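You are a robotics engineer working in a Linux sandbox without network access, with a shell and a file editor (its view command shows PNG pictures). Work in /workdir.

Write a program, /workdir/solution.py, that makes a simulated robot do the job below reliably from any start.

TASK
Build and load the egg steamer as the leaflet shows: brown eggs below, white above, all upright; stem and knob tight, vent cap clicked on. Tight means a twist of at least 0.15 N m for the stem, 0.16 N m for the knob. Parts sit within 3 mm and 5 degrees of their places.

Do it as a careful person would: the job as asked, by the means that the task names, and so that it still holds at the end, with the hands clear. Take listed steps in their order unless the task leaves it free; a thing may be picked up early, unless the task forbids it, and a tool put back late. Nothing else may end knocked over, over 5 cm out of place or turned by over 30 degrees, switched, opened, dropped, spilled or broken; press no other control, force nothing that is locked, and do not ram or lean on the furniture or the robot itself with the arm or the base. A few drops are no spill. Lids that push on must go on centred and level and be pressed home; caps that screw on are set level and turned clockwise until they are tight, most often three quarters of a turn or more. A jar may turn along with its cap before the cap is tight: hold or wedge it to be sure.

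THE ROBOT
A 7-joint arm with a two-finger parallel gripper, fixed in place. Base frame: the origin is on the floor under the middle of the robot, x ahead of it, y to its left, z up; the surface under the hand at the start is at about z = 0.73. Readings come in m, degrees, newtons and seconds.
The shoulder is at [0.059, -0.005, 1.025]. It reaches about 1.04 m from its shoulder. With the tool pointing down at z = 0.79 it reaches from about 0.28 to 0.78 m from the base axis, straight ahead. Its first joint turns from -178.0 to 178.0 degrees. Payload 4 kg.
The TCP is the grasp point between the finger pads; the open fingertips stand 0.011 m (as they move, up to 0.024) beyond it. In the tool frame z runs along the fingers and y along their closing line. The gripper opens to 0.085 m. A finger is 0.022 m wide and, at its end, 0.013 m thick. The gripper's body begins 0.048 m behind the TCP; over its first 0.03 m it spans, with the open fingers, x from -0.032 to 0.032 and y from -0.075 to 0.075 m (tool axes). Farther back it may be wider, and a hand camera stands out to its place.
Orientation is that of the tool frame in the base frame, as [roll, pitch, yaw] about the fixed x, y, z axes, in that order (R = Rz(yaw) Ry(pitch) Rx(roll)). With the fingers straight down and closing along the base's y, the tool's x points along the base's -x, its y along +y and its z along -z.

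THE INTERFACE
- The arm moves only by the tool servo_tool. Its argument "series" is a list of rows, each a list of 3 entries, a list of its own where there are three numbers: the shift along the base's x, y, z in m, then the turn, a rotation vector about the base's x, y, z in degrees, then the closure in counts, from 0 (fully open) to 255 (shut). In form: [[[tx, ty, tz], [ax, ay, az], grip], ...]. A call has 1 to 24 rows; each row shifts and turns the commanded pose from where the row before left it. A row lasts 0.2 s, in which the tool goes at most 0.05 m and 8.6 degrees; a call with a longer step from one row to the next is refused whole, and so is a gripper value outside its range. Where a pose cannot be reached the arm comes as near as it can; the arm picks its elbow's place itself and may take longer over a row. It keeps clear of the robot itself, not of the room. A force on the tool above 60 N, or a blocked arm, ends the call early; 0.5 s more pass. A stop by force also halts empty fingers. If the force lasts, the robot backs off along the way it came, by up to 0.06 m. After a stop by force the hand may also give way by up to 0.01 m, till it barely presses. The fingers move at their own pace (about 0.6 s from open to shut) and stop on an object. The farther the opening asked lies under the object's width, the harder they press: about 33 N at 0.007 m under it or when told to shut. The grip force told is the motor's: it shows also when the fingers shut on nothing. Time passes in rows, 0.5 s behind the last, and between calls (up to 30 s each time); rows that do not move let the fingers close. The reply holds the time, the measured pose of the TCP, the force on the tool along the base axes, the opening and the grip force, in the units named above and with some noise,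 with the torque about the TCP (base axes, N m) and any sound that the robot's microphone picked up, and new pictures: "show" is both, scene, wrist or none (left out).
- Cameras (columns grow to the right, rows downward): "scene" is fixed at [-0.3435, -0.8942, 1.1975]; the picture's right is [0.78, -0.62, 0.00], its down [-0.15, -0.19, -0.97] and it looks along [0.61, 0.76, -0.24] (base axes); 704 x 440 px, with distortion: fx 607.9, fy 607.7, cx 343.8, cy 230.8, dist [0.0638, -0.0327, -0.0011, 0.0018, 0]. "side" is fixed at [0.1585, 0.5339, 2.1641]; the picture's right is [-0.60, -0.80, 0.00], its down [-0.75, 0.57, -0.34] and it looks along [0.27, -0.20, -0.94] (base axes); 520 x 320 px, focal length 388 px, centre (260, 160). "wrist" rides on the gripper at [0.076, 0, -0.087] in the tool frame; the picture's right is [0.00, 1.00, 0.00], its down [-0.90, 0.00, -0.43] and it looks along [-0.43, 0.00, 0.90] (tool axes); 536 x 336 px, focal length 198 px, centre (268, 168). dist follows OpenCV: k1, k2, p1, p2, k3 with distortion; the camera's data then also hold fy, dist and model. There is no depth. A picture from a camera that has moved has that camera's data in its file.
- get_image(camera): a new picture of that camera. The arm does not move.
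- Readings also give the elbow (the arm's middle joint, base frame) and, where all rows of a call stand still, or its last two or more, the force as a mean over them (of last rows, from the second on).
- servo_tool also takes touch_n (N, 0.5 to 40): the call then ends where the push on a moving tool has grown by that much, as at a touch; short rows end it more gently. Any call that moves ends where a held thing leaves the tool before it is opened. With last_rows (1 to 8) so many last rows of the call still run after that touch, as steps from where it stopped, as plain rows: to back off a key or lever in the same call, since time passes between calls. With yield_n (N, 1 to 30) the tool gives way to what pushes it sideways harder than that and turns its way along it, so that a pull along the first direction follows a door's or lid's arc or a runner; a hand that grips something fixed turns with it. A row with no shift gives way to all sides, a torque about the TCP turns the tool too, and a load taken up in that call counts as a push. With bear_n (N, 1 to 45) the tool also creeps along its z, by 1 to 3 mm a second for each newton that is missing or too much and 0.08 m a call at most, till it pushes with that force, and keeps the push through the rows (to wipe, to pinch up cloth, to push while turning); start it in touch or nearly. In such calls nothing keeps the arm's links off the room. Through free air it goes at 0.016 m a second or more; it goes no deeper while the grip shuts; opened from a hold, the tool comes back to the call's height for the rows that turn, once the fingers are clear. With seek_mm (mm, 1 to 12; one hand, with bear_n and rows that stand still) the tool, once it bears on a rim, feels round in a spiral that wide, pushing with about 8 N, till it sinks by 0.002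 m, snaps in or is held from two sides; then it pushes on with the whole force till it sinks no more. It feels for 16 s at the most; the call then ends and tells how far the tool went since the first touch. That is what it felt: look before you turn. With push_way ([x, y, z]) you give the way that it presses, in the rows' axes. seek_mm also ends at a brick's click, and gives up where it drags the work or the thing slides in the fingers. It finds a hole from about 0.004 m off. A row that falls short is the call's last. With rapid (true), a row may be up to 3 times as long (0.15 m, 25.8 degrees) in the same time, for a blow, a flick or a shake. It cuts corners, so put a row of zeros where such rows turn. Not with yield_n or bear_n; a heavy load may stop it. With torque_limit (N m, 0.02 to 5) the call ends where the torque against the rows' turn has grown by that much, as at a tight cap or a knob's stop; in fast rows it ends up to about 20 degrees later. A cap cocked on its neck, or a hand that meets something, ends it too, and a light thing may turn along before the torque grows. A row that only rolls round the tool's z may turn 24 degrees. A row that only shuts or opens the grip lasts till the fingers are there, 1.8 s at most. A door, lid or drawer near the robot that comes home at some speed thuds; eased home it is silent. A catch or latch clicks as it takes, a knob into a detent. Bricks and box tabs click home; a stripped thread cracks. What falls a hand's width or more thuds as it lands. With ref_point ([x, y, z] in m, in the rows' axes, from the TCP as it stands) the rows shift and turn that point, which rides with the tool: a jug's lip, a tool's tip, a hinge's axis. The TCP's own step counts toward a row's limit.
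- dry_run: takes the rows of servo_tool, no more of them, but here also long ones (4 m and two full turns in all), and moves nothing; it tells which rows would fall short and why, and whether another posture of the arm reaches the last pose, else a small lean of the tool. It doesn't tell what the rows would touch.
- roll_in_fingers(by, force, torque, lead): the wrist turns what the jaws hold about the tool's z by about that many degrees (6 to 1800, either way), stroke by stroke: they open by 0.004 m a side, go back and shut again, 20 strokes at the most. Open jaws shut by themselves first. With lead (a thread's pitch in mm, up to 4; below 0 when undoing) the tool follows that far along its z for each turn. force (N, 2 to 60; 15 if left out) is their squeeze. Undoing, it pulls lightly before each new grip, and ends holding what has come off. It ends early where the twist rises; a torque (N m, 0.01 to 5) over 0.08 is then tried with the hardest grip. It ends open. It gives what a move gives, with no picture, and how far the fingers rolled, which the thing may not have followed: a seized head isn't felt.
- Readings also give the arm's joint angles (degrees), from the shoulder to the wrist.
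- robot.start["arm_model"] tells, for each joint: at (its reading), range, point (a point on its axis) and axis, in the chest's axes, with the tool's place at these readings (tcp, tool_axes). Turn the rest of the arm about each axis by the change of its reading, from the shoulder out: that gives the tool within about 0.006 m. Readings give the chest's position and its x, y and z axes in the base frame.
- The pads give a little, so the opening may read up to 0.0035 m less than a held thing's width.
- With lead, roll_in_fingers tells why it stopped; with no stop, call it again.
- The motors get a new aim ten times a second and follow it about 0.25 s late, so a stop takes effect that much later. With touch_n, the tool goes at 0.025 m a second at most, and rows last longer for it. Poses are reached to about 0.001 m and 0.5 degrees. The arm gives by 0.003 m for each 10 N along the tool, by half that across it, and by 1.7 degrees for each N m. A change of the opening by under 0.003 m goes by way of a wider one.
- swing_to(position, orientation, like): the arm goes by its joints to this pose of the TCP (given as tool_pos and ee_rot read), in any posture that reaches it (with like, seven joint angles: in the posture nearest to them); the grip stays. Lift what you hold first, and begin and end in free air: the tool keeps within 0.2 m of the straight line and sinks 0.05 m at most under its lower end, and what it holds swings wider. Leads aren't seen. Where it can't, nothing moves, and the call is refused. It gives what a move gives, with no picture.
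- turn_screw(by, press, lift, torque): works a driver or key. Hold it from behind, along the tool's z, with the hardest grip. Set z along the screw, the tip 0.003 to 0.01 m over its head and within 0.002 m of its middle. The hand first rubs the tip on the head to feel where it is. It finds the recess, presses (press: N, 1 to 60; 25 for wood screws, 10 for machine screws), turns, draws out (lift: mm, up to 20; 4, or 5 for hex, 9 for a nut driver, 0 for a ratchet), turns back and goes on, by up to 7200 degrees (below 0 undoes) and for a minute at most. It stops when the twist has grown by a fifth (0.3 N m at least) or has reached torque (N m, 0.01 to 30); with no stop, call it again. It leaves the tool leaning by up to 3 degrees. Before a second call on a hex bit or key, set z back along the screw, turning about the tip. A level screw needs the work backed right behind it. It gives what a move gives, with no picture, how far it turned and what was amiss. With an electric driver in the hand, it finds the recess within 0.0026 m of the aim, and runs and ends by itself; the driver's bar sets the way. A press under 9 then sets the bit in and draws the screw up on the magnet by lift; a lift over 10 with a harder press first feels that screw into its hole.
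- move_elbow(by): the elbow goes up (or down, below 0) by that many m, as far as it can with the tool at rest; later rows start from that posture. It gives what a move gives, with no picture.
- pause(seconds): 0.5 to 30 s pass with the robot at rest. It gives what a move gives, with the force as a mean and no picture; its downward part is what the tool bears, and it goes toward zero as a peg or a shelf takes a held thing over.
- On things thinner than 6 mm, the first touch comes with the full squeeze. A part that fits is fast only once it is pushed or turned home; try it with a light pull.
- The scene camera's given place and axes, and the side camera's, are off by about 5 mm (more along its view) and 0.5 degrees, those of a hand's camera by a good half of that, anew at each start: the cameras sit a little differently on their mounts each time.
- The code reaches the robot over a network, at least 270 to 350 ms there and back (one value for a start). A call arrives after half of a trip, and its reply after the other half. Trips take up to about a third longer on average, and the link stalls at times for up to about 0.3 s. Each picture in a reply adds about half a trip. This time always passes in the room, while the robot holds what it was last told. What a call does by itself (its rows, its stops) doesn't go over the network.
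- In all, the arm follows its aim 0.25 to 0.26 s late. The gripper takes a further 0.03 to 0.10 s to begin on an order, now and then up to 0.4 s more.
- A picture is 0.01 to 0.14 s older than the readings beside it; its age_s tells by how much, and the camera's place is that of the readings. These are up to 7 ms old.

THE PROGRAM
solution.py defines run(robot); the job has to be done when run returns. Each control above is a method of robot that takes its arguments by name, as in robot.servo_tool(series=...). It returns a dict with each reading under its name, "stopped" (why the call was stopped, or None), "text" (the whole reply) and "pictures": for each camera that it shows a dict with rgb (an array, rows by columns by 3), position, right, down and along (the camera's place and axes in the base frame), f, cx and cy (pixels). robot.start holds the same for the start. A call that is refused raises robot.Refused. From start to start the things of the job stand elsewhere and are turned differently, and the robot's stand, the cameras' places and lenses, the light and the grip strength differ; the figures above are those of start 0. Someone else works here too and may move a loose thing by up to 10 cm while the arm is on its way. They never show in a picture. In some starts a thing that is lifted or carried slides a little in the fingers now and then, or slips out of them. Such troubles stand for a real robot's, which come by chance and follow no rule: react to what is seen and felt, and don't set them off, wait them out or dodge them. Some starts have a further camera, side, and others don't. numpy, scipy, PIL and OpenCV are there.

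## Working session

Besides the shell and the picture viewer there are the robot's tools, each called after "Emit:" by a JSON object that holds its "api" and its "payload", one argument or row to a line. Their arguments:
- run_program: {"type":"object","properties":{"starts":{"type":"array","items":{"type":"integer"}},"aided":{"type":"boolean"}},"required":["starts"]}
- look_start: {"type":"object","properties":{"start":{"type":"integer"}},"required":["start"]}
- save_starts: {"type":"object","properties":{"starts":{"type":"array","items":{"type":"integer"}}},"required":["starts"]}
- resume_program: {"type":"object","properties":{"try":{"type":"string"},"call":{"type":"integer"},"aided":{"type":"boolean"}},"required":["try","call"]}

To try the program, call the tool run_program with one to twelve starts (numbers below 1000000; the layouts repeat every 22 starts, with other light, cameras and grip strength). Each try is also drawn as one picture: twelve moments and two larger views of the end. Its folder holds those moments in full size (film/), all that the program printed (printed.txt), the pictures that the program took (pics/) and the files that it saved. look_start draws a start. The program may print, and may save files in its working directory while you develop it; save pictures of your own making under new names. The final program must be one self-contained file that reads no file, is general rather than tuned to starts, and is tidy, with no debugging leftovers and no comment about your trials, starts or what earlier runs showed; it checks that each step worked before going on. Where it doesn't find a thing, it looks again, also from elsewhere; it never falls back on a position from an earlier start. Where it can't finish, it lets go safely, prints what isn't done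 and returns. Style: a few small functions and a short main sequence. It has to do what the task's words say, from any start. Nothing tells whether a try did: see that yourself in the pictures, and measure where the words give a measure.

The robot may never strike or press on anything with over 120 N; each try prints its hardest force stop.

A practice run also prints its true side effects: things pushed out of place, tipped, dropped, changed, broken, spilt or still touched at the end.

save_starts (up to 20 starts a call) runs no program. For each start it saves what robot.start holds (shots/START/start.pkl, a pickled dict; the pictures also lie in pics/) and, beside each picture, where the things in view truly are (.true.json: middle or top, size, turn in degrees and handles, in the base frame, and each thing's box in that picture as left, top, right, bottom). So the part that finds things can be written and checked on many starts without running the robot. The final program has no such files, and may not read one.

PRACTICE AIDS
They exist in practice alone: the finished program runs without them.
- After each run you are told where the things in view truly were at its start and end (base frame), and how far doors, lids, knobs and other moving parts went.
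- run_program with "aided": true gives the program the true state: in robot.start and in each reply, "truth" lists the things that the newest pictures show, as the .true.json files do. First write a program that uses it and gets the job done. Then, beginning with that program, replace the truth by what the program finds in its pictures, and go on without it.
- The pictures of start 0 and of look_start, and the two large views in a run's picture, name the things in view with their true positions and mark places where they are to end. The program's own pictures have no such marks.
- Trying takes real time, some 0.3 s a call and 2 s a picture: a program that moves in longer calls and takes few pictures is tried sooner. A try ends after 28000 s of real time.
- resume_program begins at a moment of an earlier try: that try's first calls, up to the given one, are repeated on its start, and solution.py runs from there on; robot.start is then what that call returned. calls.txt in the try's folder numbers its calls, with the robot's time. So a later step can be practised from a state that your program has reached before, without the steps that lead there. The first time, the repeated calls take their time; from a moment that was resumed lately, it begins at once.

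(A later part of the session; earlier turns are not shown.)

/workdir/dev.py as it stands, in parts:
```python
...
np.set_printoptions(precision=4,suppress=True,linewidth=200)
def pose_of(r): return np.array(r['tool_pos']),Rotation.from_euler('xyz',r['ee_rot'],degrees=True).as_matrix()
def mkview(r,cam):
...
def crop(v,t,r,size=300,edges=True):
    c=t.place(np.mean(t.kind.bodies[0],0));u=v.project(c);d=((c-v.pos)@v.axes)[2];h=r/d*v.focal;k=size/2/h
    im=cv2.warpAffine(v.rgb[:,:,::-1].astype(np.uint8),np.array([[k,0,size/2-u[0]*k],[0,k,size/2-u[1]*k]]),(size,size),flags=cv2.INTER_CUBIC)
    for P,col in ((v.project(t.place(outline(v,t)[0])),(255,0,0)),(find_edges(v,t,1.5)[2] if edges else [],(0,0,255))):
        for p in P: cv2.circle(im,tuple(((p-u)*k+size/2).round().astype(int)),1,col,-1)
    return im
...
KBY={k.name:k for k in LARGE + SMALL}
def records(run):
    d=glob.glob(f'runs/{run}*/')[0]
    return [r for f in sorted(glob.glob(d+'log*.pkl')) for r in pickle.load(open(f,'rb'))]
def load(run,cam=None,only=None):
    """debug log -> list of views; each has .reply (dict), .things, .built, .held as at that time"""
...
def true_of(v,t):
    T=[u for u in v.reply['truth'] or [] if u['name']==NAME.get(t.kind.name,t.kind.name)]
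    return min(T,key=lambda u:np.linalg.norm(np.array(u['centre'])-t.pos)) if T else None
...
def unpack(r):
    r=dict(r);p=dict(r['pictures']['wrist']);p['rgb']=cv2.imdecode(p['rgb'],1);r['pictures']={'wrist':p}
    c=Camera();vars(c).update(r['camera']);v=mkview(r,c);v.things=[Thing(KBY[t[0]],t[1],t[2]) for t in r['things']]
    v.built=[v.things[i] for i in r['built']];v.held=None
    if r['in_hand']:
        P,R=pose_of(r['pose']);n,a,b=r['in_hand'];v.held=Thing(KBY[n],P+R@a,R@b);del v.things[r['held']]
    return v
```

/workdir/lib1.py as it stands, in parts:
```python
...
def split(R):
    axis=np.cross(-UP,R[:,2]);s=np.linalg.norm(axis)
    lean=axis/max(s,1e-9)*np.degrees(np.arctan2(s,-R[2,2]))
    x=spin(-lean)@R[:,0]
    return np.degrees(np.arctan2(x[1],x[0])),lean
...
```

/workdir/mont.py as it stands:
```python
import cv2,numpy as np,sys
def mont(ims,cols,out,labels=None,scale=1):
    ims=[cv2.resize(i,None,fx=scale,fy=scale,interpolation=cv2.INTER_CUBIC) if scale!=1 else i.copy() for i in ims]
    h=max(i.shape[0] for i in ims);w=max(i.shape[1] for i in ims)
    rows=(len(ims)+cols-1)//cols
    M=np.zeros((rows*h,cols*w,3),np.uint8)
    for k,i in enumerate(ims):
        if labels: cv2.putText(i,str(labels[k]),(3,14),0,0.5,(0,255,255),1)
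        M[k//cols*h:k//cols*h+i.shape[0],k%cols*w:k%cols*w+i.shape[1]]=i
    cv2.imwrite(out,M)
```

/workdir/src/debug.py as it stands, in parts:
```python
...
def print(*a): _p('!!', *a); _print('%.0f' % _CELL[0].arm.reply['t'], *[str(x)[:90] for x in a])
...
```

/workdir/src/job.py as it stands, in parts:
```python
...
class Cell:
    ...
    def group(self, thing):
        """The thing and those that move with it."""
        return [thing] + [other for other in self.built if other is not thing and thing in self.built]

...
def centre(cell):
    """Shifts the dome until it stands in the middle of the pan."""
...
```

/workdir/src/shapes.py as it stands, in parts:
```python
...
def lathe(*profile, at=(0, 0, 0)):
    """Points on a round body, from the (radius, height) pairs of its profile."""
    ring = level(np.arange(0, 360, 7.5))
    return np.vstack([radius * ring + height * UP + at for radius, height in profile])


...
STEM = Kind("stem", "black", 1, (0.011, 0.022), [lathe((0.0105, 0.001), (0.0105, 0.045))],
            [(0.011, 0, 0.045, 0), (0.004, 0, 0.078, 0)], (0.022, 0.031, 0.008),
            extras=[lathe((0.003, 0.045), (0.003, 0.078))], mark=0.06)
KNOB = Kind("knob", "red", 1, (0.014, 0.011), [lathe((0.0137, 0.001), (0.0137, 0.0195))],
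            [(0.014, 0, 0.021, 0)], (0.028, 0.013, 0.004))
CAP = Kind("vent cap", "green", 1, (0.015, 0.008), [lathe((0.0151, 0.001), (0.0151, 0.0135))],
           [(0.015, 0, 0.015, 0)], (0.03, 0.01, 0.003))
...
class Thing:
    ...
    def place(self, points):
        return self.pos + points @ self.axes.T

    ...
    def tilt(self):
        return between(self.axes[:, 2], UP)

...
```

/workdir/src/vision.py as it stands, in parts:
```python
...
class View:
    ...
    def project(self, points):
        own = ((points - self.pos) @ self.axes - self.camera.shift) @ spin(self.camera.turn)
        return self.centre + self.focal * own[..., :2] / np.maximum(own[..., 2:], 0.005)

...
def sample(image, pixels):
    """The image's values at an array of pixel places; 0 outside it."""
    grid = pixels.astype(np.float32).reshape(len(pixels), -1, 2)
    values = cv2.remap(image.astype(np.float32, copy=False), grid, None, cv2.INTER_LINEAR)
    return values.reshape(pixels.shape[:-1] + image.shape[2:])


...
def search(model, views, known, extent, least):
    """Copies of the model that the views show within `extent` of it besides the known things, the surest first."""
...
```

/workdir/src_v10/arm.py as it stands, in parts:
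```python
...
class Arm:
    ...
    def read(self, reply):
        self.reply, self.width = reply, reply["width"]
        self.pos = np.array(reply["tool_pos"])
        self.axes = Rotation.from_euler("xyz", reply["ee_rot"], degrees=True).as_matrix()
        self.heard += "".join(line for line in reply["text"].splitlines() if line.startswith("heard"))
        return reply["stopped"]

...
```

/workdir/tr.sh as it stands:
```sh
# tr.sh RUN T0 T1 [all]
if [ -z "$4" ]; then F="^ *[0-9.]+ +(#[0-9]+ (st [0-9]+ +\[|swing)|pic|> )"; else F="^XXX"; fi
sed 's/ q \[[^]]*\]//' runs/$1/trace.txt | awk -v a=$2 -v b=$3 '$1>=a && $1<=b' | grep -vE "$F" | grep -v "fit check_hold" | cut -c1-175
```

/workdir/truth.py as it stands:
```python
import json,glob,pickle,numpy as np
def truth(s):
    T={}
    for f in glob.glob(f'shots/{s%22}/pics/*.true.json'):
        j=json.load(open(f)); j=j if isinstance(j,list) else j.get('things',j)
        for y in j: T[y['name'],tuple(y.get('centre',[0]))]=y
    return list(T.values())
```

```bash
cd /workdir && bash tr.sh 040_start1 1040 1400 | grep -E "grasp|release|Setb|update 2v 1t.*knob"; echo; bash tr.sh 040_start7 2330 2700 | grep -E "grasp|release|Setb|update 2v 1t.*cap"; echo; bash tr.sh 040_start5 2200 2340 | grep -E "grasp|release|Setb|update 2v 1t.*cap|place|#"; echo;  bash tr.sh 040_start5 1329 1450;
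```

```text
1050.1   held release knob [ 0.5251 -0.0482  0.7446] tilt 80.1@-100 yaw 170.2
1095.1   fit update 2v 1t q 0.84 knob [ 0.5239 -0.0518  0.7432] tilt 90.0@-100 yaw -9.9 TRUE [0.522, -0.062, 0.744] yaw -11.0 tilt 90
1106.8   fit update 2v 1t q 0.90 knob [ 0.524 -0.052  0.743] tilt 90.0@-101 yaw -10.8 TRUE [0.522, -0.062, 0.744] yaw -11.0 tilt 90
1106.8   grasp heading -92 tilt 20
1158.7   held release knob [ 0.5148 -0.0553  0.7425] tilt 90.0@-41 yaw -130.7
1161.3 !! Setback: fault: turned
1179.0   fit update 2v 1t q 0.75 knob [ 0.5171 -0.0539  0.7432] tilt 90.0@-42 yaw -131.6 TRUE [0.525, -0.06, 0.744] yaw -129.0 tilt 87
1191.5   fit update 2v 1t q 0.82 knob [ 0.5171 -0.0537  0.7431] tilt 90.0@-41 yaw -131.0 TRUE [0.525, -0.06, 0.744] yaw -129.0 tilt 87
1191.5   grasp heading 146 tilt 20
1235.7   held release knob [ 0.5264 -0.0509  0.7431] tilt 90.2@-101 yaw 168.5
1238.2 !! Setback: fault: turned
1253.7   fit update 2v 1t q 0.82 knob [ 0.5257 -0.0509  0.7436] tilt 90.2@-102 yaw 168.5 TRUE [0.524, -0.06, 0.744] yaw 171.0 tilt 87
1265.4   fit update 2v 1t q 0.87 knob [ 0.5257 -0.0514  0.7434] tilt 90.2@-102 yaw 168.0 TRUE [0.524, -0.06, 0.744] yaw 171.0 tilt 87
1265.4   grasp heading -93 tilt 20
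1320.1   held release knob [ 0.5169 -0.0548  0.7435] tilt 89.7@-41 yaw 48.7
1323.0 !! Setback: fault: turned
1340.4   fit update 2v 1t q 0.81 knob [ 0.5169 -0.0545  0.7434] tilt 89.7@-43 yaw 46.8 TRUE [0.525, -0.062, 0.744] yaw 51.0 tilt 87
1353.1   fit update 2v 1t q 0.80 knob [ 0.5163 -0.0542  0.7429] tilt 89.7@-42 yaw 48.1 TRUE [0.525, -0.062, 0.744] yaw 51.0 tilt 87
1353.1   grasp heading -34 tilt 0
1393.2   held release knob [ 0.5342 -0.0579  0.7424] tilt 90.3@-162 yaw 108.1
1395.9 !! Setback: fault: turned

2348.6   fit update 2v 1t q 0.75 vent cap [ 0.4041 -0.0773  0.7446] tilt 90.0@98 yaw 8.3 TRUE [0.403, -0.07, 0.745] yaw 9.0 tilt 90
2360.9   fit update 2v 1t q 0.79 vent cap [ 0.4042 -0.0771  0.7443] tilt 90.0@99 yaw 8.6 TRUE [0.403, -0.07, 0.745] yaw 9.0 tilt 90
2360.9   grasp heading -69 tilt 10
2409.7   held release vent cap [ 0.3975 -0.0754  0.7444] tilt 89.9@39 yaw -51.3
2412.3 !! Setback: fault: turned
2428.5   fit update 2v 1t q 0.72 vent cap [ 0.3978 -0.0755  0.7446] tilt 89.9@40 yaw -49.5 TRUE [0.403, -0.07, 0.745] yaw -51.0 tilt 90
2441.7   fit update 2v 1t q 0.89 vent cap [ 0.3976 -0.0753  0.7444] tilt 89.9@38 yaw -51.5 TRUE [0.403, -0.07, 0.745] yaw -51.0 tilt 90
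2441.7   grasp heading -129 tilt 10
2483.3   held release vent cap [ 0.4039 -0.0755  0.7443] tilt 90.0@99 yaw 9.5
2485.8 !! Setback: fault: turned
2499.0   fit update 2v 1t q 0.72 vent cap [ 0.4035 -0.0759  0.7446] tilt 90.0@97 yaw 7.0 TRUE [0.403, -0.068, 0.745] yaw 8.0 tilt 90
2511.1   fit update 2v 1t q 0.77 vent cap [ 0.4037 -0.0757  0.7442] tilt 90.0@97 yaw 6.8 TRUE [0.403, -0.068, 0.745] yaw 8.0 tilt 90
2511.1   grasp heading -71 tilt 10
2555.9   held release vent cap [ 0.3974 -0.0703  0.7437] tilt 89.9@37 yaw -53.5
2558.4 !! Setback: fault: turned
2574.9   fit update 2v 1t q 0.68 vent cap [ 0.3976 -0.0713  0.7441] tilt 89.9@41 yaw -49.2 TRUE [0.403, -0.066, 0.745] yaw -52.0 tilt 90
2588.0   fit update 2v 1t q 0.85 vent cap [ 0.3977 -0.0708  0.7444] tilt 89.9@39 yaw -51.3 TRUE [0.403, -0.066, 0.745] yaw -52.0 tilt 90
2588.0   grasp heading -129 tilt 10
2627.7   held release vent cap [ 0.4036 -0.0729  0.7434] tilt 89.7@99 yaw 9.1
2630.4 !! Setback: fault: turned
2643.4   fit update 2v 1t q 0.76 vent cap [ 0.4029 -0.0727  0.744 ] tilt 89.7@97 yaw 7.3 TRUE [0.402, -0.065, 0.745] yaw 8.0 tilt 90
2655.8   fit update 2v 1t q 0.74 vent cap [ 0.4029 -0.0725  0.7441] tilt 89.7@96 yaw 5.9 TRUE [0.402, -0.065, 0.745] yaw 8.0 tilt 90
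2655.8   grasp heading -72 tilt 10
2693.9   held release vent cap [ 0.3991 -0.0712  0.7441] tilt 89.8@36 yaw -53.6
2696.7 !! Setback: fault: turned

2207.3   fit update 2v 1t q 0.73 vent cap [ 0.5079 -0.2867  0.7453] tilt 90.0@-121 yaw -30.9 TRUE [0.504, -0.292, 0.745] yaw 150.0 tilt 90
2218.4   fit update 2v 1t q 0.72 vent cap [ 0.5078 -0.287   0.7445] tilt 90.0@-120 yaw -30.0 TRUE [0.504, -0.292, 0.745] yaw 150.0 tilt 90
2218.4   grasp heading 93 tilt 40
2230.4      #1091 st 15 {'touch_n': 5} [0.4972, -0.3057, 0.7774] F [-0.7, -0.2, 2.6] Mz 0.0 w 0.046 0.0 ['stopped in row 12: TOUCH']
2234.1 !! Setback: the hand met something at the vent cap
2250.5   fit update 2v 1t q 0.72 vent cap [ 0.5079 -0.2871  0.7449] tilt 90.0@-120 yaw -30.4 TRUE [0.504, -0.292, 0.745] yaw 150.0 tilt 90
2261.8   fit update 2v 1t q 0.78 vent cap [ 0.5074 -0.2868  0.7447] tilt 90.0@-118 yaw -28.3 TRUE [0.504, -0.292, 0.745] yaw 150.0 tilt 90
2261.8   grasp heading 96 tilt 40
2275.0      #1112 st 15 {'touch_n': 5} [0.5089, -0.2806, 0.7623] F [0.5, 0.4, -0.5] Mz -0.01 w 0.0465 0.1 
2287.0   place heading 78 tilt 50 1.0 seat [ 0.5051 -0.2909  0.7301]
2301.8 !! Setback: the arm did not reach a pose
2318.0   fit update 2v 1t q 0.00 vent cap [ 0.4394 -0.2234  1.0663] tilt 49.4@-20 yaw -158.8 TRUE [0.444, -0.225, 1.072] yaw 119.0 tilt 49
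2334.0 !! Setback: it found no way there; nothing moved
2335.7 !! Setback: it found no way there; nothing moved
2337.2 !! Setback: it found no way there; nothing moved
2338.7 !! Setback: it found no way there; nothing moved

1329.3 !! Setback: the knob stood on its head
1345.9   fit update 2v 8t q 0.62 rack [0.4302 0.0866 0.8169] tilt 0.0@0 yaw 0.5 TRUE [0.43, 0.087, 0.828] yaw 0.0 tilt 0
1379.1   fit update 2v 1t q 0.87 knob [ 0.3777 -0.1386  0.7447] tilt 90.0@-100 yaw -10.1 TRUE [0.376, -0.147, 0.744] yaw -3.0 tilt 87
1387.9   fit update 2v 1t q 0.88 dome [ 0.5832 -0.1683  0.7299] tilt 0.0@0 yaw -3.5 TRUE [0.583, -0.168, 0.81] yaw 90.0 tilt 0
1387.9   fit neighbour 2v 1t q 0.49 vent cap [ 0.5048 -0.296   0.7293] tilt 0.0@0 yaw 1.3 TRUE [0.504, -0.296, 0.737] yaw 31.0 tilt 0
1387.9   search vent cap []
1399.7   fit update 2v 1t q 0.91 knob [ 0.3779 -0.1384  0.7439] tilt 90.0@-100 yaw -10.1 TRUE [0.376, -0.147, 0.744] yaw -3.0 tilt 87
1399.7   grasp heading -83 tilt 40
1412.8   fit confirm 1v 1t q 0.78 knob [ 0.3739 -0.1593  0.7442] tilt 90.0@80 yaw -9.9 TRUE [0.376, -0.147, 0.744] yaw -3.0 tilt 87
1412.8   fit confirm 5v 1t q 0.79 knob [ 0.3741 -0.1588  0.7441] tilt 90.0@80 yaw -10.2 TRUE [0.376, -0.147, 0.744] yaw -3.0 tilt 87
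1412.8      #734 st 15 {'touch_n': 5} [0.3802, -0.1353, 0.763] F [0.0, -0.4, 0.9] Mz 0.03 w 0.0438 0.0 
1424.7   place heading -101 tilt 51 1.0 seat [0.4302 0.0866 0.8459]
1433.9   held check_hold knob [0.4301 0.0873 0.8817] tilt 0.1@138 yaw 14.3
1433.9   fit confirm 1v 8t q 0.46 rack [0.4299 0.0871 0.8168] tilt 0.0@0 yaw 0.6 TRUE [0.43, 0.087, 0.828] yaw 0.0 tilt 0
1433.9   fit confirm 3v 8t q 0.55 rack [0.4302 0.0867 0.817 ] tilt 0.0@0 yaw 0.5 TRUE [0.43, 0.087, 0.828] yaw 0.0 tilt 0
1433.9   fit confirm 3v 1t q 0.56 rack [0.4302 0.0867 0.817 ] tilt 0.0@0 yaw 0.5 TRUE [0.43, 0.087, 0.828] yaw 0.0 tilt 0
1437.1      #746 st 13 {'touch_n': 3} [0.4356, 0.0742, 0.8724] F [0.4, 1.4, -1.3] Mz 0.01 w 0.0285 38.5 ['stopped in row 4: TOUCH']
1438.8      #747 st 3 {'bear_n': 8, 'push_way': [0, 0, -1]} [0.4353, 0.0743, 0.8719] F [1.0, -0.7, 9.8] Mz -0.03 w 0.0285 38.5 ['mean force: [1.75, -0.4, 7.08]']
1441.2      #749 st 10 {'touch_n': 3} [0.4355, 0.0744, 0.8721] F [1.1, 1.1, 0.0] Mz -0.02 w 0.0285 38.4 ['stopped in row 2: TOUCH']
1442.4   held check_hold knob [0.4303 0.087  0.8481] tilt 0.0@-111 yaw 14.1
1442.4      #751 st 3 {'bear_n': 8, 'push_way': [0, 0, -1]} [0.4354, 0.0742, 0.8719] F [-0.3, 0.7, 8.2] Mz -0.04 w 0.0285 38.6 ['mean force: [0.4, 1.7, 7.31]']
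1445.5      #753 st 10 {'touch_n': 3} [0.4354, 0.0743, 0.8721] F [-0.2, 1.7, 0.2] Mz -0.06 w 0.0285 38.7 ['stopped in row 3: TOUCH']
1446.8   held release knob [0.4302 0.0869 0.8481] tilt 0.1@-160 yaw 14.2
```

```bash
cd /workdir && cat > t53.py <<'EOF'
import glob,re,collections
n=0;C=collections.Counter();runs=collections.Counter()
for f in sorted(glob.glob('runs/0[23]*/trace.txt')):
    if f[5:8] in('038','039'): continue
    s=open(f).read()
    if '=== step 8' not in s: continue
    n+=1;step=None;hit=0
    for l in s.split('\n'):
        m=re.search(r'=== step (\d+) (.*) after',l)
        if m: step=m.group(2)
        if '!!' in l and ('left the' in l):
            C[step]+=1;hit=1
            if step in('knob','vent cap','stem','dome','upper rack','lower rack'): print(f,step,l[:90])
    runs[hit]+=1
print(n,C,runs)
EOF
python3 t53.py
cat > t54.py <<'EOF'
from dev import *
R=records('040_start24');I=[i for i,r in enumerate(R) if 1100<r['t']<1175]
ims=[]
for i in I:
    v=unpack(R[i]);t=v.held or [t for t in v.things if t.kind is KNOB][0]
    print(i,R[i]['tag'],R[i]['t'],true_of(v,t))
    ims.append(crop(v,t,.035,220,False))
cv2.imwrite('v/a.png',np.hstack(ims))
EOF
python3 t54.py
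```

```text
runs/021_start22/trace.txt dome 1476.4 !! the arm was stopped (stopped in row 24: the held thing left the tool; the comman
runs/022_start47/trace.txt dome 1629.7 !! the arm was stopped (stopped in row 18: the held thing left the tool; the comman
runs/022_start48/trace.txt upper rack  725.7 !! the rack has left the fingers; trying again
runs/028_start61/trace.txt dome 1853.8 !! Setback: the arm was stopped (stopped in row 8: the held thing left the tool; th
runs/029_start76/trace.txt dome 1910.7 !! Setback: the arm was stopped (stopped in row 2: the held thing left the tool; th
runs/031_start89/trace.txt dome 1727.2 !! Setback: the dome has left the fingers
runs/031_start89/trace.txt dome 1774.0 !! Setback: the arm was stopped (stopped in row 3: the held thing left the tool; th
runs/032_start104/trace.txt vent cap 1709.5 !! Setback: the arm was stopped (stopped in row 7: the held thing left the tool; th
runs/032_start108/trace.txt dome 1463.1 !! Setback: the arm was stopped (stopped in row 2: the held thing left the tool; th
runs/032_start124/trace.txt stem  264.2 !! Setback: the arm was stopped (stopped in row 21: the held thing left the tool; t
runs/037_start147/trace.txt vent cap 1616.0 !! Setback: the arm was stopped (stopped in row 8: the held thing left the tool; th
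runs/037_start148/trace.txt lower rack  138.5 !! Setback: the arm was stopped (stopped in row 3: the held thing left the tool; th
runs/037_start148/trace.txt dome 1725.1 !! Setback: the arm was stopped (stopped in row 3: the held thing left the tool; th
77 Counter({'brown eggs': 11, 'white eggs': 10, 'dome': 8, 'vent cap': 2, 'upper rack': 1, 'stem': 1, 'lower rack': 1}) Counter({0: 55, 1: 22})
117 locate 1103.9 {'name': 'knob', 'centre': [0.402, 0.005, 0.744], 'size': [0.028, 0.028, 0.021], 'yaw': 20.0, 'tilt': 90, 'foot_top_z': [0.728, 0.76]}
118 locate 1108.1 {'name': 'knob', 'centre': [0.402, 0.005, 0.744], 'size': [0.028, 0.028, 0.021], 'yaw': 20.0, 'tilt': 90, 'foot_top_z': [0.728, 0.76]}
119 locate 1112.4 {'name': 'knob', 'centre': [0.402, 0.005, 0.744], 'size': [0.028, 0.028, 0.021], 'yaw': 20.0, 'tilt': 90, 'foot_top_z': [0.728, 0.76]}
120 locate 1116.1 {'name': 'knob', 'centre': [0.402, 0.005, 0.744], 'size': [0.028, 0.028, 0.021], 'yaw': 20.0, 'tilt': 90, 'foot_top_z': [0.728, 0.76]}
121 set_on 1124.2 {'name': 'knob', 'centre': [0.402, 0.005, 0.744], 'size': [0.028, 0.028, 0.021], 'yaw': 20.0, 'tilt': 90, 'foot_top_z': [0.728, 0.76]}
122 set_on 1130.7 {'name': 'knob', 'centre': [0.402, 0.005, 0.744], 'size': [0.028, 0.028, 0.021], 'yaw': 20.0, 'tilt': 90, 'foot_top_z': [0.728, 0.76]}
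123 reach 1142.6 {'name': 'knob', 'centre': [0.402, 0.005, 0.744], 'size': [0.028, 0.028, 0.021], 'yaw': 20.0, 'tilt': 90, 'foot_top_z': [0.728, 0.76]}
124 set_on 1162.5 {'name': 'knob', 'centre': [0.538, 0.083, 0.891], 'size': [0.028, 0.028, 0.021], 'yaw': -67.0, 'tilt': 179, 'foot_top_z': [0.88, 0.901]}
125 set_on 1174.0 {'name': 'knob', 'centre': [0.538, 0.083, 0.86], 'size': [0.028, 0.028, 0.021], 'yaw': -67.0, 'tilt': 179, 'foot_top_z': [0.85, 0.871]}
```

View /workdir/v/a.png

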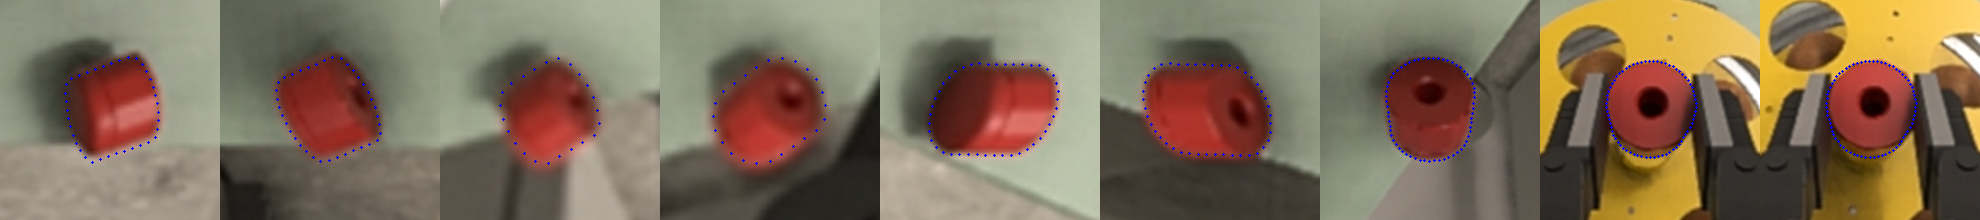

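```bash
cd /workdir && awk '$1>=2275 && $1<=2372' runs/040_start5/trace.txt | cut -c1-260 | head -50; awk '$1>=620 && $1<=690' runs/039_start0/trace.txt | cut -c1-230 | head -30
```

```text
2275.0    pic 228 reach
2275.0   fit confirm 1v 1t q 0.80 vent cap [ 0.5005 -0.3006  0.7446] tilt 90.0@62 yaw -28.2 TRUE [0.504, -0.292, 0.745] yaw 150.0 tilt 90
2275.0   fit confirm 5v 1t q 0.73 vent cap [ 0.5008 -0.2999  0.745 ] tilt 90.0@62 yaw -28.4 TRUE [0.504, -0.292, 0.745] yaw 150.0 tilt 90
2275.0      #1112 st 15 {'touch_n': 5} [0.5089, -0.2806, 0.7623] F [0.5, 0.4, -0.5] Mz -0.01 w 0.0465 0.1 q [-8, 58, 5, 83, 40, 59, 46] 
2279.3      #1113 st 1  [0.5108, -0.2823, 0.7571] F [0.7, 0.2, -0.3] Mz -0.02 w 0.0465 0.0 q [-9, 59, 5, 83, 40, 59, 46] 
2280.3      #1114 st 1  [0.5107, -0.282, 0.757] F [-0.2, -1.6, -0.6] Mz -0.04 w 0.0465 0.0 q [-9, 59, 5, 83, 41, 59, 45] 
2281.4      #1115 st 8  [0.5098, -0.2818, 0.757] F [-0.1, 0.6, -0.6] Mz 0.01 w 0.0465 0.1 q [-9, 59, 5, 83, 41, 59, 45] ['mean force: [0.15, 0.09, -0.25]']
2283.9      #1116 st 1  [0.5097, -0.2822, 0.7573] F [1.0, 0.0, -0.1] Mz -0.02 w 0.0297 39.0 q [-8, 59, 5, 83, 41, 59, 45] ['mean force: [0.06, -0.13, -0.29]']
2285.8      #1117 st 2  [0.5078, -0.2804, 0.8182] F [-0.2, -1.0, -0.3] Mz -0.01 w 0.0297 38.7 q [-9, 52, 4, 83, 40, 64, 49] 
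2287.0   place heading 78 tilt 50 1.0 seat [ 0.5051 -0.2909  0.7301]
2287.0      #1118 st 24  [0.4324, -0.3905, 0.9864] F [0.6, 0.9, -0.4] Mz 0.02 w 0.0297 38.5 q [-64, 46, -15, 55, -10, 93, 103] 
2292.6      #1119 st 9  [0.3421, -0.4567, 0.9849] F [-0.5, 0.4, -0.1] Mz 0.0 w 0.0297 39.0 q [-88, 54, -22, 55, -26, 97, 118] 
2295.2      #1120 st 10  [0.4953, -0.2978, 0.8017] F [0.6, 0.7, 0.3] Mz -0.01 w 0.0297 39.3 q [-75, 61, -26, 86, -32, 54, 127] 
2298.0    pic 229 _head
2298.0   held check_hold vent cap [ 0.504  -0.2891  0.7819] tilt 0.0@136 yaw -104.7
2298.0   fit check_hold 1v 1t q 0.65 vent cap [ 0.5049 -0.2891  0.7793] tilt 2.6@-121 yaw -104.2 TRUE [0.504, -0.29, 0.79] yaw -164.0 tilt 1
2298.0   fit check_hold 1v 1t q 0.72 vent cap [ 0.5055 -0.2883  0.7761] tilt 1.3@-103 yaw -104.2 TRUE [0.504, -0.29, 0.79] yaw -164.0 tilt 1
2298.0   fit check_hold 1v 1t q 0.70 vent cap [ 0.5057 -0.288   0.774 ] tilt 1.0@14 yaw -104.4 TRUE [0.504, -0.29, 0.79] yaw -164.0 tilt 1
2298.0   fit check_hold 1v 1t q 0.83 vent cap [ 0.5055 -0.2885  0.779 ] tilt 6.2@-127 yaw -104.0 TRUE [0.504, -0.29, 0.79] yaw -164.0 tilt 1
2298.0   fit check_hold 1v 1t q 0.70 vent cap [ 0.5054 -0.2886  0.7764] tilt 0.8@-33 yaw -104.2 TRUE [0.504, -0.29, 0.79] yaw -164.0 tilt 1
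2298.0   fit check_hold 1v 1t q 0.71 vent cap [ 0.5056 -0.2882  0.7742] tilt 1.9@28 yaw -104.3 TRUE [0.504, -0.29, 0.79] yaw -164.0 tilt 1
2298.0   fit check_hold 1v 1t q 0.62 vent cap [ 0.5047 -0.2893  0.7796] tilt 1.6@-108 yaw -104.2 TRUE [0.504, -0.29, 0.79] yaw -164.0 tilt 1
2298.0      #1122 st 2  [0.5007, -0.3013, 0.772] F [-1.4, 1.4, 17.6] Mz -0.1 w 0.0297 39.4 q [-75, 64, -27, 86, -32, 50, 130] 
2299.8      #1123 st 1  [0.5002, -0.3018, 0.7705] F [4.2, 1.8, 33.3] Mz -0.03 w 0.0297 39.1 q [-75, 64, -27, 86, -31, 51, 130] 
2300.8      #1124 st 1  [0.4913, -0.2985, 0.7544] F [-0.6, 3.4, 23.4] Mz 0.19 w 0.0297 38.8 q [-74, 66, -25, 84, -30, 52, 128] 
2301.8 !! Setback: the arm did not reach a pose
2301.8 > recover
2301.8      #1125 st 3  [0.489, -0.2975, 0.8017] F [-0.3, -0.4, 0.2] Mz 0.01 w 0.0297 39.1 q [-75, 61, -26, 84, -31, 58, 124] 
2303.2      #1126 st 1  [0.4915, -0.2974, 0.8143] F [-0.2, -0.5, -0.5] Mz 0.01 w 0.0297 39.0 q [-74, 59, -26, 86, -30, 56, 124] 
2304.2 > locate vent cap
2304.2      #1127 st 24  [0.4703, -0.3084, 0.9903] F [0.2, 0.8, -0.2] Mz 0.01 w 0.0297 38.7 q [-53, 37, -7, 69, -17, 83, 55] 
2309.8      #1128 st 14  [0.5278, -0.1687, 0.9883] F [0.4, -0.9, -1.1] Mz -0.02 w 0.0297 38.4 q [-16, 28, 6, 80, -3, 72, -10] 
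2313.4      #1129 st 1  [0.5256, -0.1677, 0.9864] F [-0.2, 0.7, 0.4] Mz 0.03 w 0.0297 38.5 q [-16, 28, 6, 81, -3, 71, -11] 
2314.4    pic 230 locate
2314.4      #1131 st 6  [0.4429, -0.2263, 1.0889] F [-0.5, 0.1, -0.3] Mz -0.04 w 0.0297 39.2 q [-27, 18, 6, 76, -2, 86, 13] 
2317.0      #1132 st 1  [0.446, -0.2257, 1.0886] F [0.8, -0.2, 1.3] Mz 0.0 w 0.0297 38.5 q [-26, 18, 6, 77, -2, 85, 12] 
2318.0    pic 231 locate
2318.0   fit update 2v 1t q 0.00 vent cap [ 0.4394 -0.2234  1.0663] tilt 49.4@-20 yaw -158.8 TRUE [0.444, -0.225, 1.072] yaw 119.0 tilt 49
2318.0   search vent cap []
2318.0      #1134 st 15  [0.3254, -0.177, 1.1907] F [0.0, 0.2, 0.0] Mz 0.02 w 0.0297 38.7 q [-31, -6, 3, 87, 0, 90, 73] 
2322.3      #1135 st 1  [0.3261, -0.179, 1.1913] F [0.1, 0.4, 1.1] Mz -0.02 w 0.0297 38.9 q [-31, -6, 4, 86, -1, 90, 74] 
2323.3    pic 232 locate
2323.3      #1137 st 6  [0.293, -0.2564, 1.2925] F [0.0, 0.7, -0.4] Mz -0.03 w 0.0297 39.4 q [-36, -6, 14, 69, -4, 97, 85] 
2325.8      #1138 st 1  [0.2943, -0.2551, 1.2943] F [-0.4, 0.5, 1.2] Mz 0.0 w 0.0297 38.7 q [-36, -6, 14, 69, -4, 98, 85] 
2326.8    pic 233 locate
2326.8   fit update 4v 1t q 0.00 vent cap [ 0.2949 -0.2636  1.2726] tilt 45.7@54 yaw -121.2 TRUE [0.297, -0.26, 1.278] yaw 169.0 tilt 45
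2326.8   search vent cap []
2326.8      #1140 st 24  [0.3263, -0.2055, 1.3679] F [0.1, 0.1, -0.6] Mz -0.01 w 0.0297 38.8 q [-43, -11, -8, 64, 5, 94, -36] 
2333.0      #1141 st 13  [0.3264, -0.2051, 1.3684] F [-0.6, -0.7, 0.8] Mz -0.01 w 0.0297 38.8 q [-43, -11, -9, 64, 5, 94, -37] ["out of reach, approached as far as the arm can: row 1 (row 1: the arm would meet the robot's body; short by 0.004 m and 4.0 degrees
2334.0 !! Setback: it found no way there; nothing moved
 620.2      #304 st 1  [0.5196, -0.1009, 0.7568] F [-0.4, -0.4, -1.1] Mz -0.03 w 0.0457 0.1 q [-27, 59, 11, 84, -43, 72, -27] 
 621.3      #305 st 1  [0.5214, -0.1007, 0.7571] F [0.3, -0.4, -0.6] Mz 0.01 w 0.0457 0.0 q [-27, 59, 11, 83, -43, 72, -28] 
 622.3      #306 st 8  [0.5213, -0.1008, 0.757] F [-0.7, 0.1, -0.2] Mz -0.01 w 0.0457 0.1 q [-27, 59, 11, 83, -43, 72, -28] ['mean force: [0.26, 0.02, -0.15]']
 624.8      #307 st 1  [0.5214, -0.1008, 0.757] F [0.8, -0.4, -1.0] Mz 0.0 w 0.0296 32.1 q [-27, 59, 11, 83, -43, 72, -28] ['mean force: [0.09, -0.05, -0.09]']
 626.5      #308 st 2  [0.5204, -0.0997, 0.8172] F [0.2, -0.4, -0.4] Mz -0.04 w 0.0296 32.6 q [-26, 53, 12, 84, -41, 77, -31] 
 627.8 !! Setback: there is no room to set the vent cap down
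 627.8 > recover
 627.8      #309 st 2  [0.5206, -0.0995, 0.8762] F [-0.6, -0.2, 0.2] Mz -0.01 w 0.0296 32.0 q [-26, 48, 12, 82, -40, 83, -36] 
 629.0 > locate vent cap
 629.0      #310 st 24  [0.4959, 0.0017, 0.9664] F [1.3, 0.0, -0.3] Mz -0.01 w 0.0296 32.3 q [0, 23, 4, 93, -6, 66, -13] 
 634.7      #311 st 5  [0.4895, 0.0195, 0.9654] F [-0.1, 0.1, -0.2] Mz 0.01 w 0.0296 32.8 q [4, 21, 2, 96, -1, 63, -12] 
 636.5      #312 st 1  [0.4879, 0.0208, 0.9644] F [0.4, 0.5, 0.4] Mz 0.01 w 0.0296 32.3 q [4, 21, 2, 96, -1, 63, -12] 
 637.6    pic 64 locate
 637.6      #314 st 6  [0.4332, -0.0642, 1.0658] F [0.1, 0.1, -0.5] Mz -0.01 w 0.0296 32.2 q [-7, 10, 4, 92, -1, 78, 13] 
 640.1      #315 st 1  [0.4346, -0.0641, 1.0668] F [-0.1, 0.2, 0.4] Mz -0.02 w 0.0296 32.7 q [-7, 10, 3, 92, 0, 78, 14] 
 641.2    pic 65 locate
 641.2   fit update 2v 1t q 0.00 vent cap [ 0.4266 -0.0645  1.0441] tilt 50.0@2 yaw 92.7 TRUE [0.431, -0.065, 1.049] yaw -118.0 tilt 130
 641.2   search vent cap []
 641.2      #317 st 13  [0.3321, -0.0717, 1.1693] F [0.2, -0.1, -0.4] Mz 0.0 w 0.0296 32.4 q [-11, -4, 4, 88, 0, 96, 74] 
 645.2      #318 st 1  [0.333, -0.071, 1.1689] F [0.0, -0.2, -0.4] Mz 0.01 w 0.0296 32.3 q [-11, -4, 4, 88, 0, 96, 75] 
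 646.2    pic 66 locate
 646.2      #320 st 8  [0.3228, -0.1543, 1.2722] F [-0.1, -1.1, -0.4] Mz 0.01 w 0.0296 32.2 q [-17, -12, 14, 78, -2, 95, 85] 
 649.1      #321 st 1  [0.3249, -0.153, 1.2697] F [0.1, -0.2, 0.8] Mz 0.02 w 0.0296 32.3 q [-17, -12, 14, 79, -3, 94, 85] 
 650.2    pic 67 locate
 650.2   fit update 4v 1t q 0.00 vent cap [ 0.3279 -0.1615  1.2473] tilt 45.5@72 yaw 143.2 TRUE [0.329, -0.157, 1.253] yaw -79.0 tilt 134
 650.2   search vent cap []
 650.2      #323 st 24  [0.3424, -0.0973, 1.3414] F [-0.4, 0.1, 0.6] Mz 0.0 w 0.0296 31.7 q [-6, -17, 0, 74, 13, 93, -44] 
 656.4      #324 st 13  [0.3465, -0.0743, 1.3714] F [0.3, -0.4, 0.3] Mz 0.01 w 0.0296 32.3 q [3, -19, -3, 72, 21, 92, -99] 
 659.9      #325 st 1  [0.3444, -0.0726, 1.3731] F [0.2, 0.0, -0.2] Mz 0.01 w 0.0296 32.4 q [3, -19, -4, 72, 22, 93, -99] 
 660.9    pic 68 locate
```

```bash
cd /workdir && cat > t55.py <<'EOF'
# tell_ends pairs: contrast for both ways
from dev import *
def upended(t): return Thing(t.kind, 2*t.centre()-t.pos, t.axes*[1,-1,-1])
def ratio(t,v,z):
    m,r=(np.median(sample(v.rgb,v.project(t.place(lathe((x,z))))).sum(1)) for x in(.0015,.011));return m/max(r,1)
rows=[]
for d in sorted(glob.glob('runs/0[234]*')):
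    if not glob.glob(d+'/log0.pkl') or not re.search(r'(knob|cap|stem) \[.*tilt (8|9)\d\.',open(d+'/trace.txt').read()) if (re:=__import__('re')) and glob.glob(d+'/trace.txt') else True: continue
    R=records(d[5:]+'' if 1 else '') if glob.glob(f'runs/{d[5:]}*/')[0].rstrip('/')==d else [r for f in sorted(glob.glob(d+'/log*.pkl')) for r in pickle.load(open(f,'rb'))]
    for i in range(2,len(R)):
        if R[i]['tag']=='reach' and R[i-1]['tag'] not in('locate','reach','inspect') and not R[i]['in_hand'] and 'built' in R[i]:
            P=np.array(R[i]['pose']['tool_pos']);T=[Thing(KBY[t[0]],t[1],t[2]) for t in R[i]['things']]
            t=min(T,key=lambda t:np.linalg.norm((t.pos-P)[:2]))
            if t.kind in(KNOB,CAP,STEM) and t.tilt()>45:
                vs=[unpack(r) for r in R[i-2:i]]
                vs.sort(key=lambda v:(v.pos-t.pos)@t.axes[:,2])   # foot view first
                z=t.kind.mark if t.kind is STEM else .001
                a=[ratio(t,v,z) for v in vs];b=[ratio(upended(t),v,z) for v in vs[::-1]]
                print(len(rows),d[5:],i,t.kind.name,np.round(a,2),np.round(b,2),'' if min(a)<min(b) else 'DIFFERS')
                im=np.vstack([crop(v,t,.03 if t.kind is not STEM else .06,110,False) for v in vs]);cv2.putText(im,str(len(rows)),(2,12),0,.45,(0,0,0));rows.append(im)
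while len(rows)%14: rows.append(rows[0]*0)
cv2.imwrite('v/a.png',np.vstack([np.hstack(rows[i:i+14]) for i in range(0,len(rows),14)]))
EOF
python3 t55.py; grep -h -E "fit update 2v 1t q [0-9.]+ (knob|vent cap)" runs/03[1267]*/trace.txt | awk '{print $7}' | sort -n | uniq -c | head -20 | tr '\n' ';'
```

```text
0 039_start0 36 vent cap [0.99 1.15] [0.48 1.11] DIFFERS
1 039_start0 63 vent cap [0.96 1.27] [0.56 1.25] DIFFERS
2 039_start1 28 vent cap [0.99 1.34] [0.21 1.22] DIFFERS
3 039_start1 42 knob [1.   1.19] [0.22 0.98] DIFFERS
4 039_start1 60 vent cap [0.45 1.38] [0.97 1.11] 
5 040_start1 113 knob [0.98 1.53] [0.24 1.  ] DIFFERS
6 040_start1 118 knob [1.03 1.1 ] [0.27 1.01] DIFFERS
7 040_start1 123 knob [0.4  1.16] [0.98 1.05] 
8 040_start1 128 knob [1.05 1.04] [0.38 1.04] DIFFERS
9 040_start1 133 knob [0.47 1.34] [1.04 1.08] 
10 040_start1 138 knob [0.33 1.21] [1.01 1.06] 
11 040_start1 143 knob [1.01 1.1 ] [0.37 1.02] DIFFERS
12 040_start24 103 knob [1.03 1.39] [0.25 1.01] DIFFERS
13 040_start24 123 knob [1.02 1.05] [0.42 1.21] DIFFERS
14 040_start5 133 knob [1.01 1.29] [0.21 0.99] DIFFERS
15 040_start5 155 knob [0.35 1.15] [0.98 1.04] 
16 040_start5 223 vent cap [1.01 1.15] [0.48 1.6 ] DIFFERS
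17 040_start5 228 vent cap [0.46 1.55] [0.99 1.22] 
18 040_start7 145 knob [0.28 1.  ] [1.   1.28] 
19 040_start7 233 vent cap [1.02 1.3 ] [0.17 1.27] DIFFERS
20 040_start7 238 vent cap [1.05 1.48] [0.22 1.15] DIFFERS
21 040_start7 243 vent cap [1.01 1.45] [0.18 1.3 ] DIFFERS
22 040_start7 248 vent cap [1.02 1.31] [0.22 1.14] DIFFERS
23 040_start7 253 vent cap [1.03 1.27] [0.18 1.23] DIFFERS
24 040_start7 258 vent cap [1.03 1.41] [0.19 1.16] DIFFERS
25 040_start7 263 vent cap [0.97 1.23] [0.29 1.25] DIFFERS
      2 0.00;      1 0.06;      2 0.75;      2 0.78;      1 0.79;      1 0.80;      1 0.81;      2 0.82;      3 0.83;      7 0.84;      3 0.85;      4 0.86;      7 0.87;      9 0.88;     11 0.89;     11 0.90;      9 0.91;     17 0.92;      5 0.93;      4 0.94;
```

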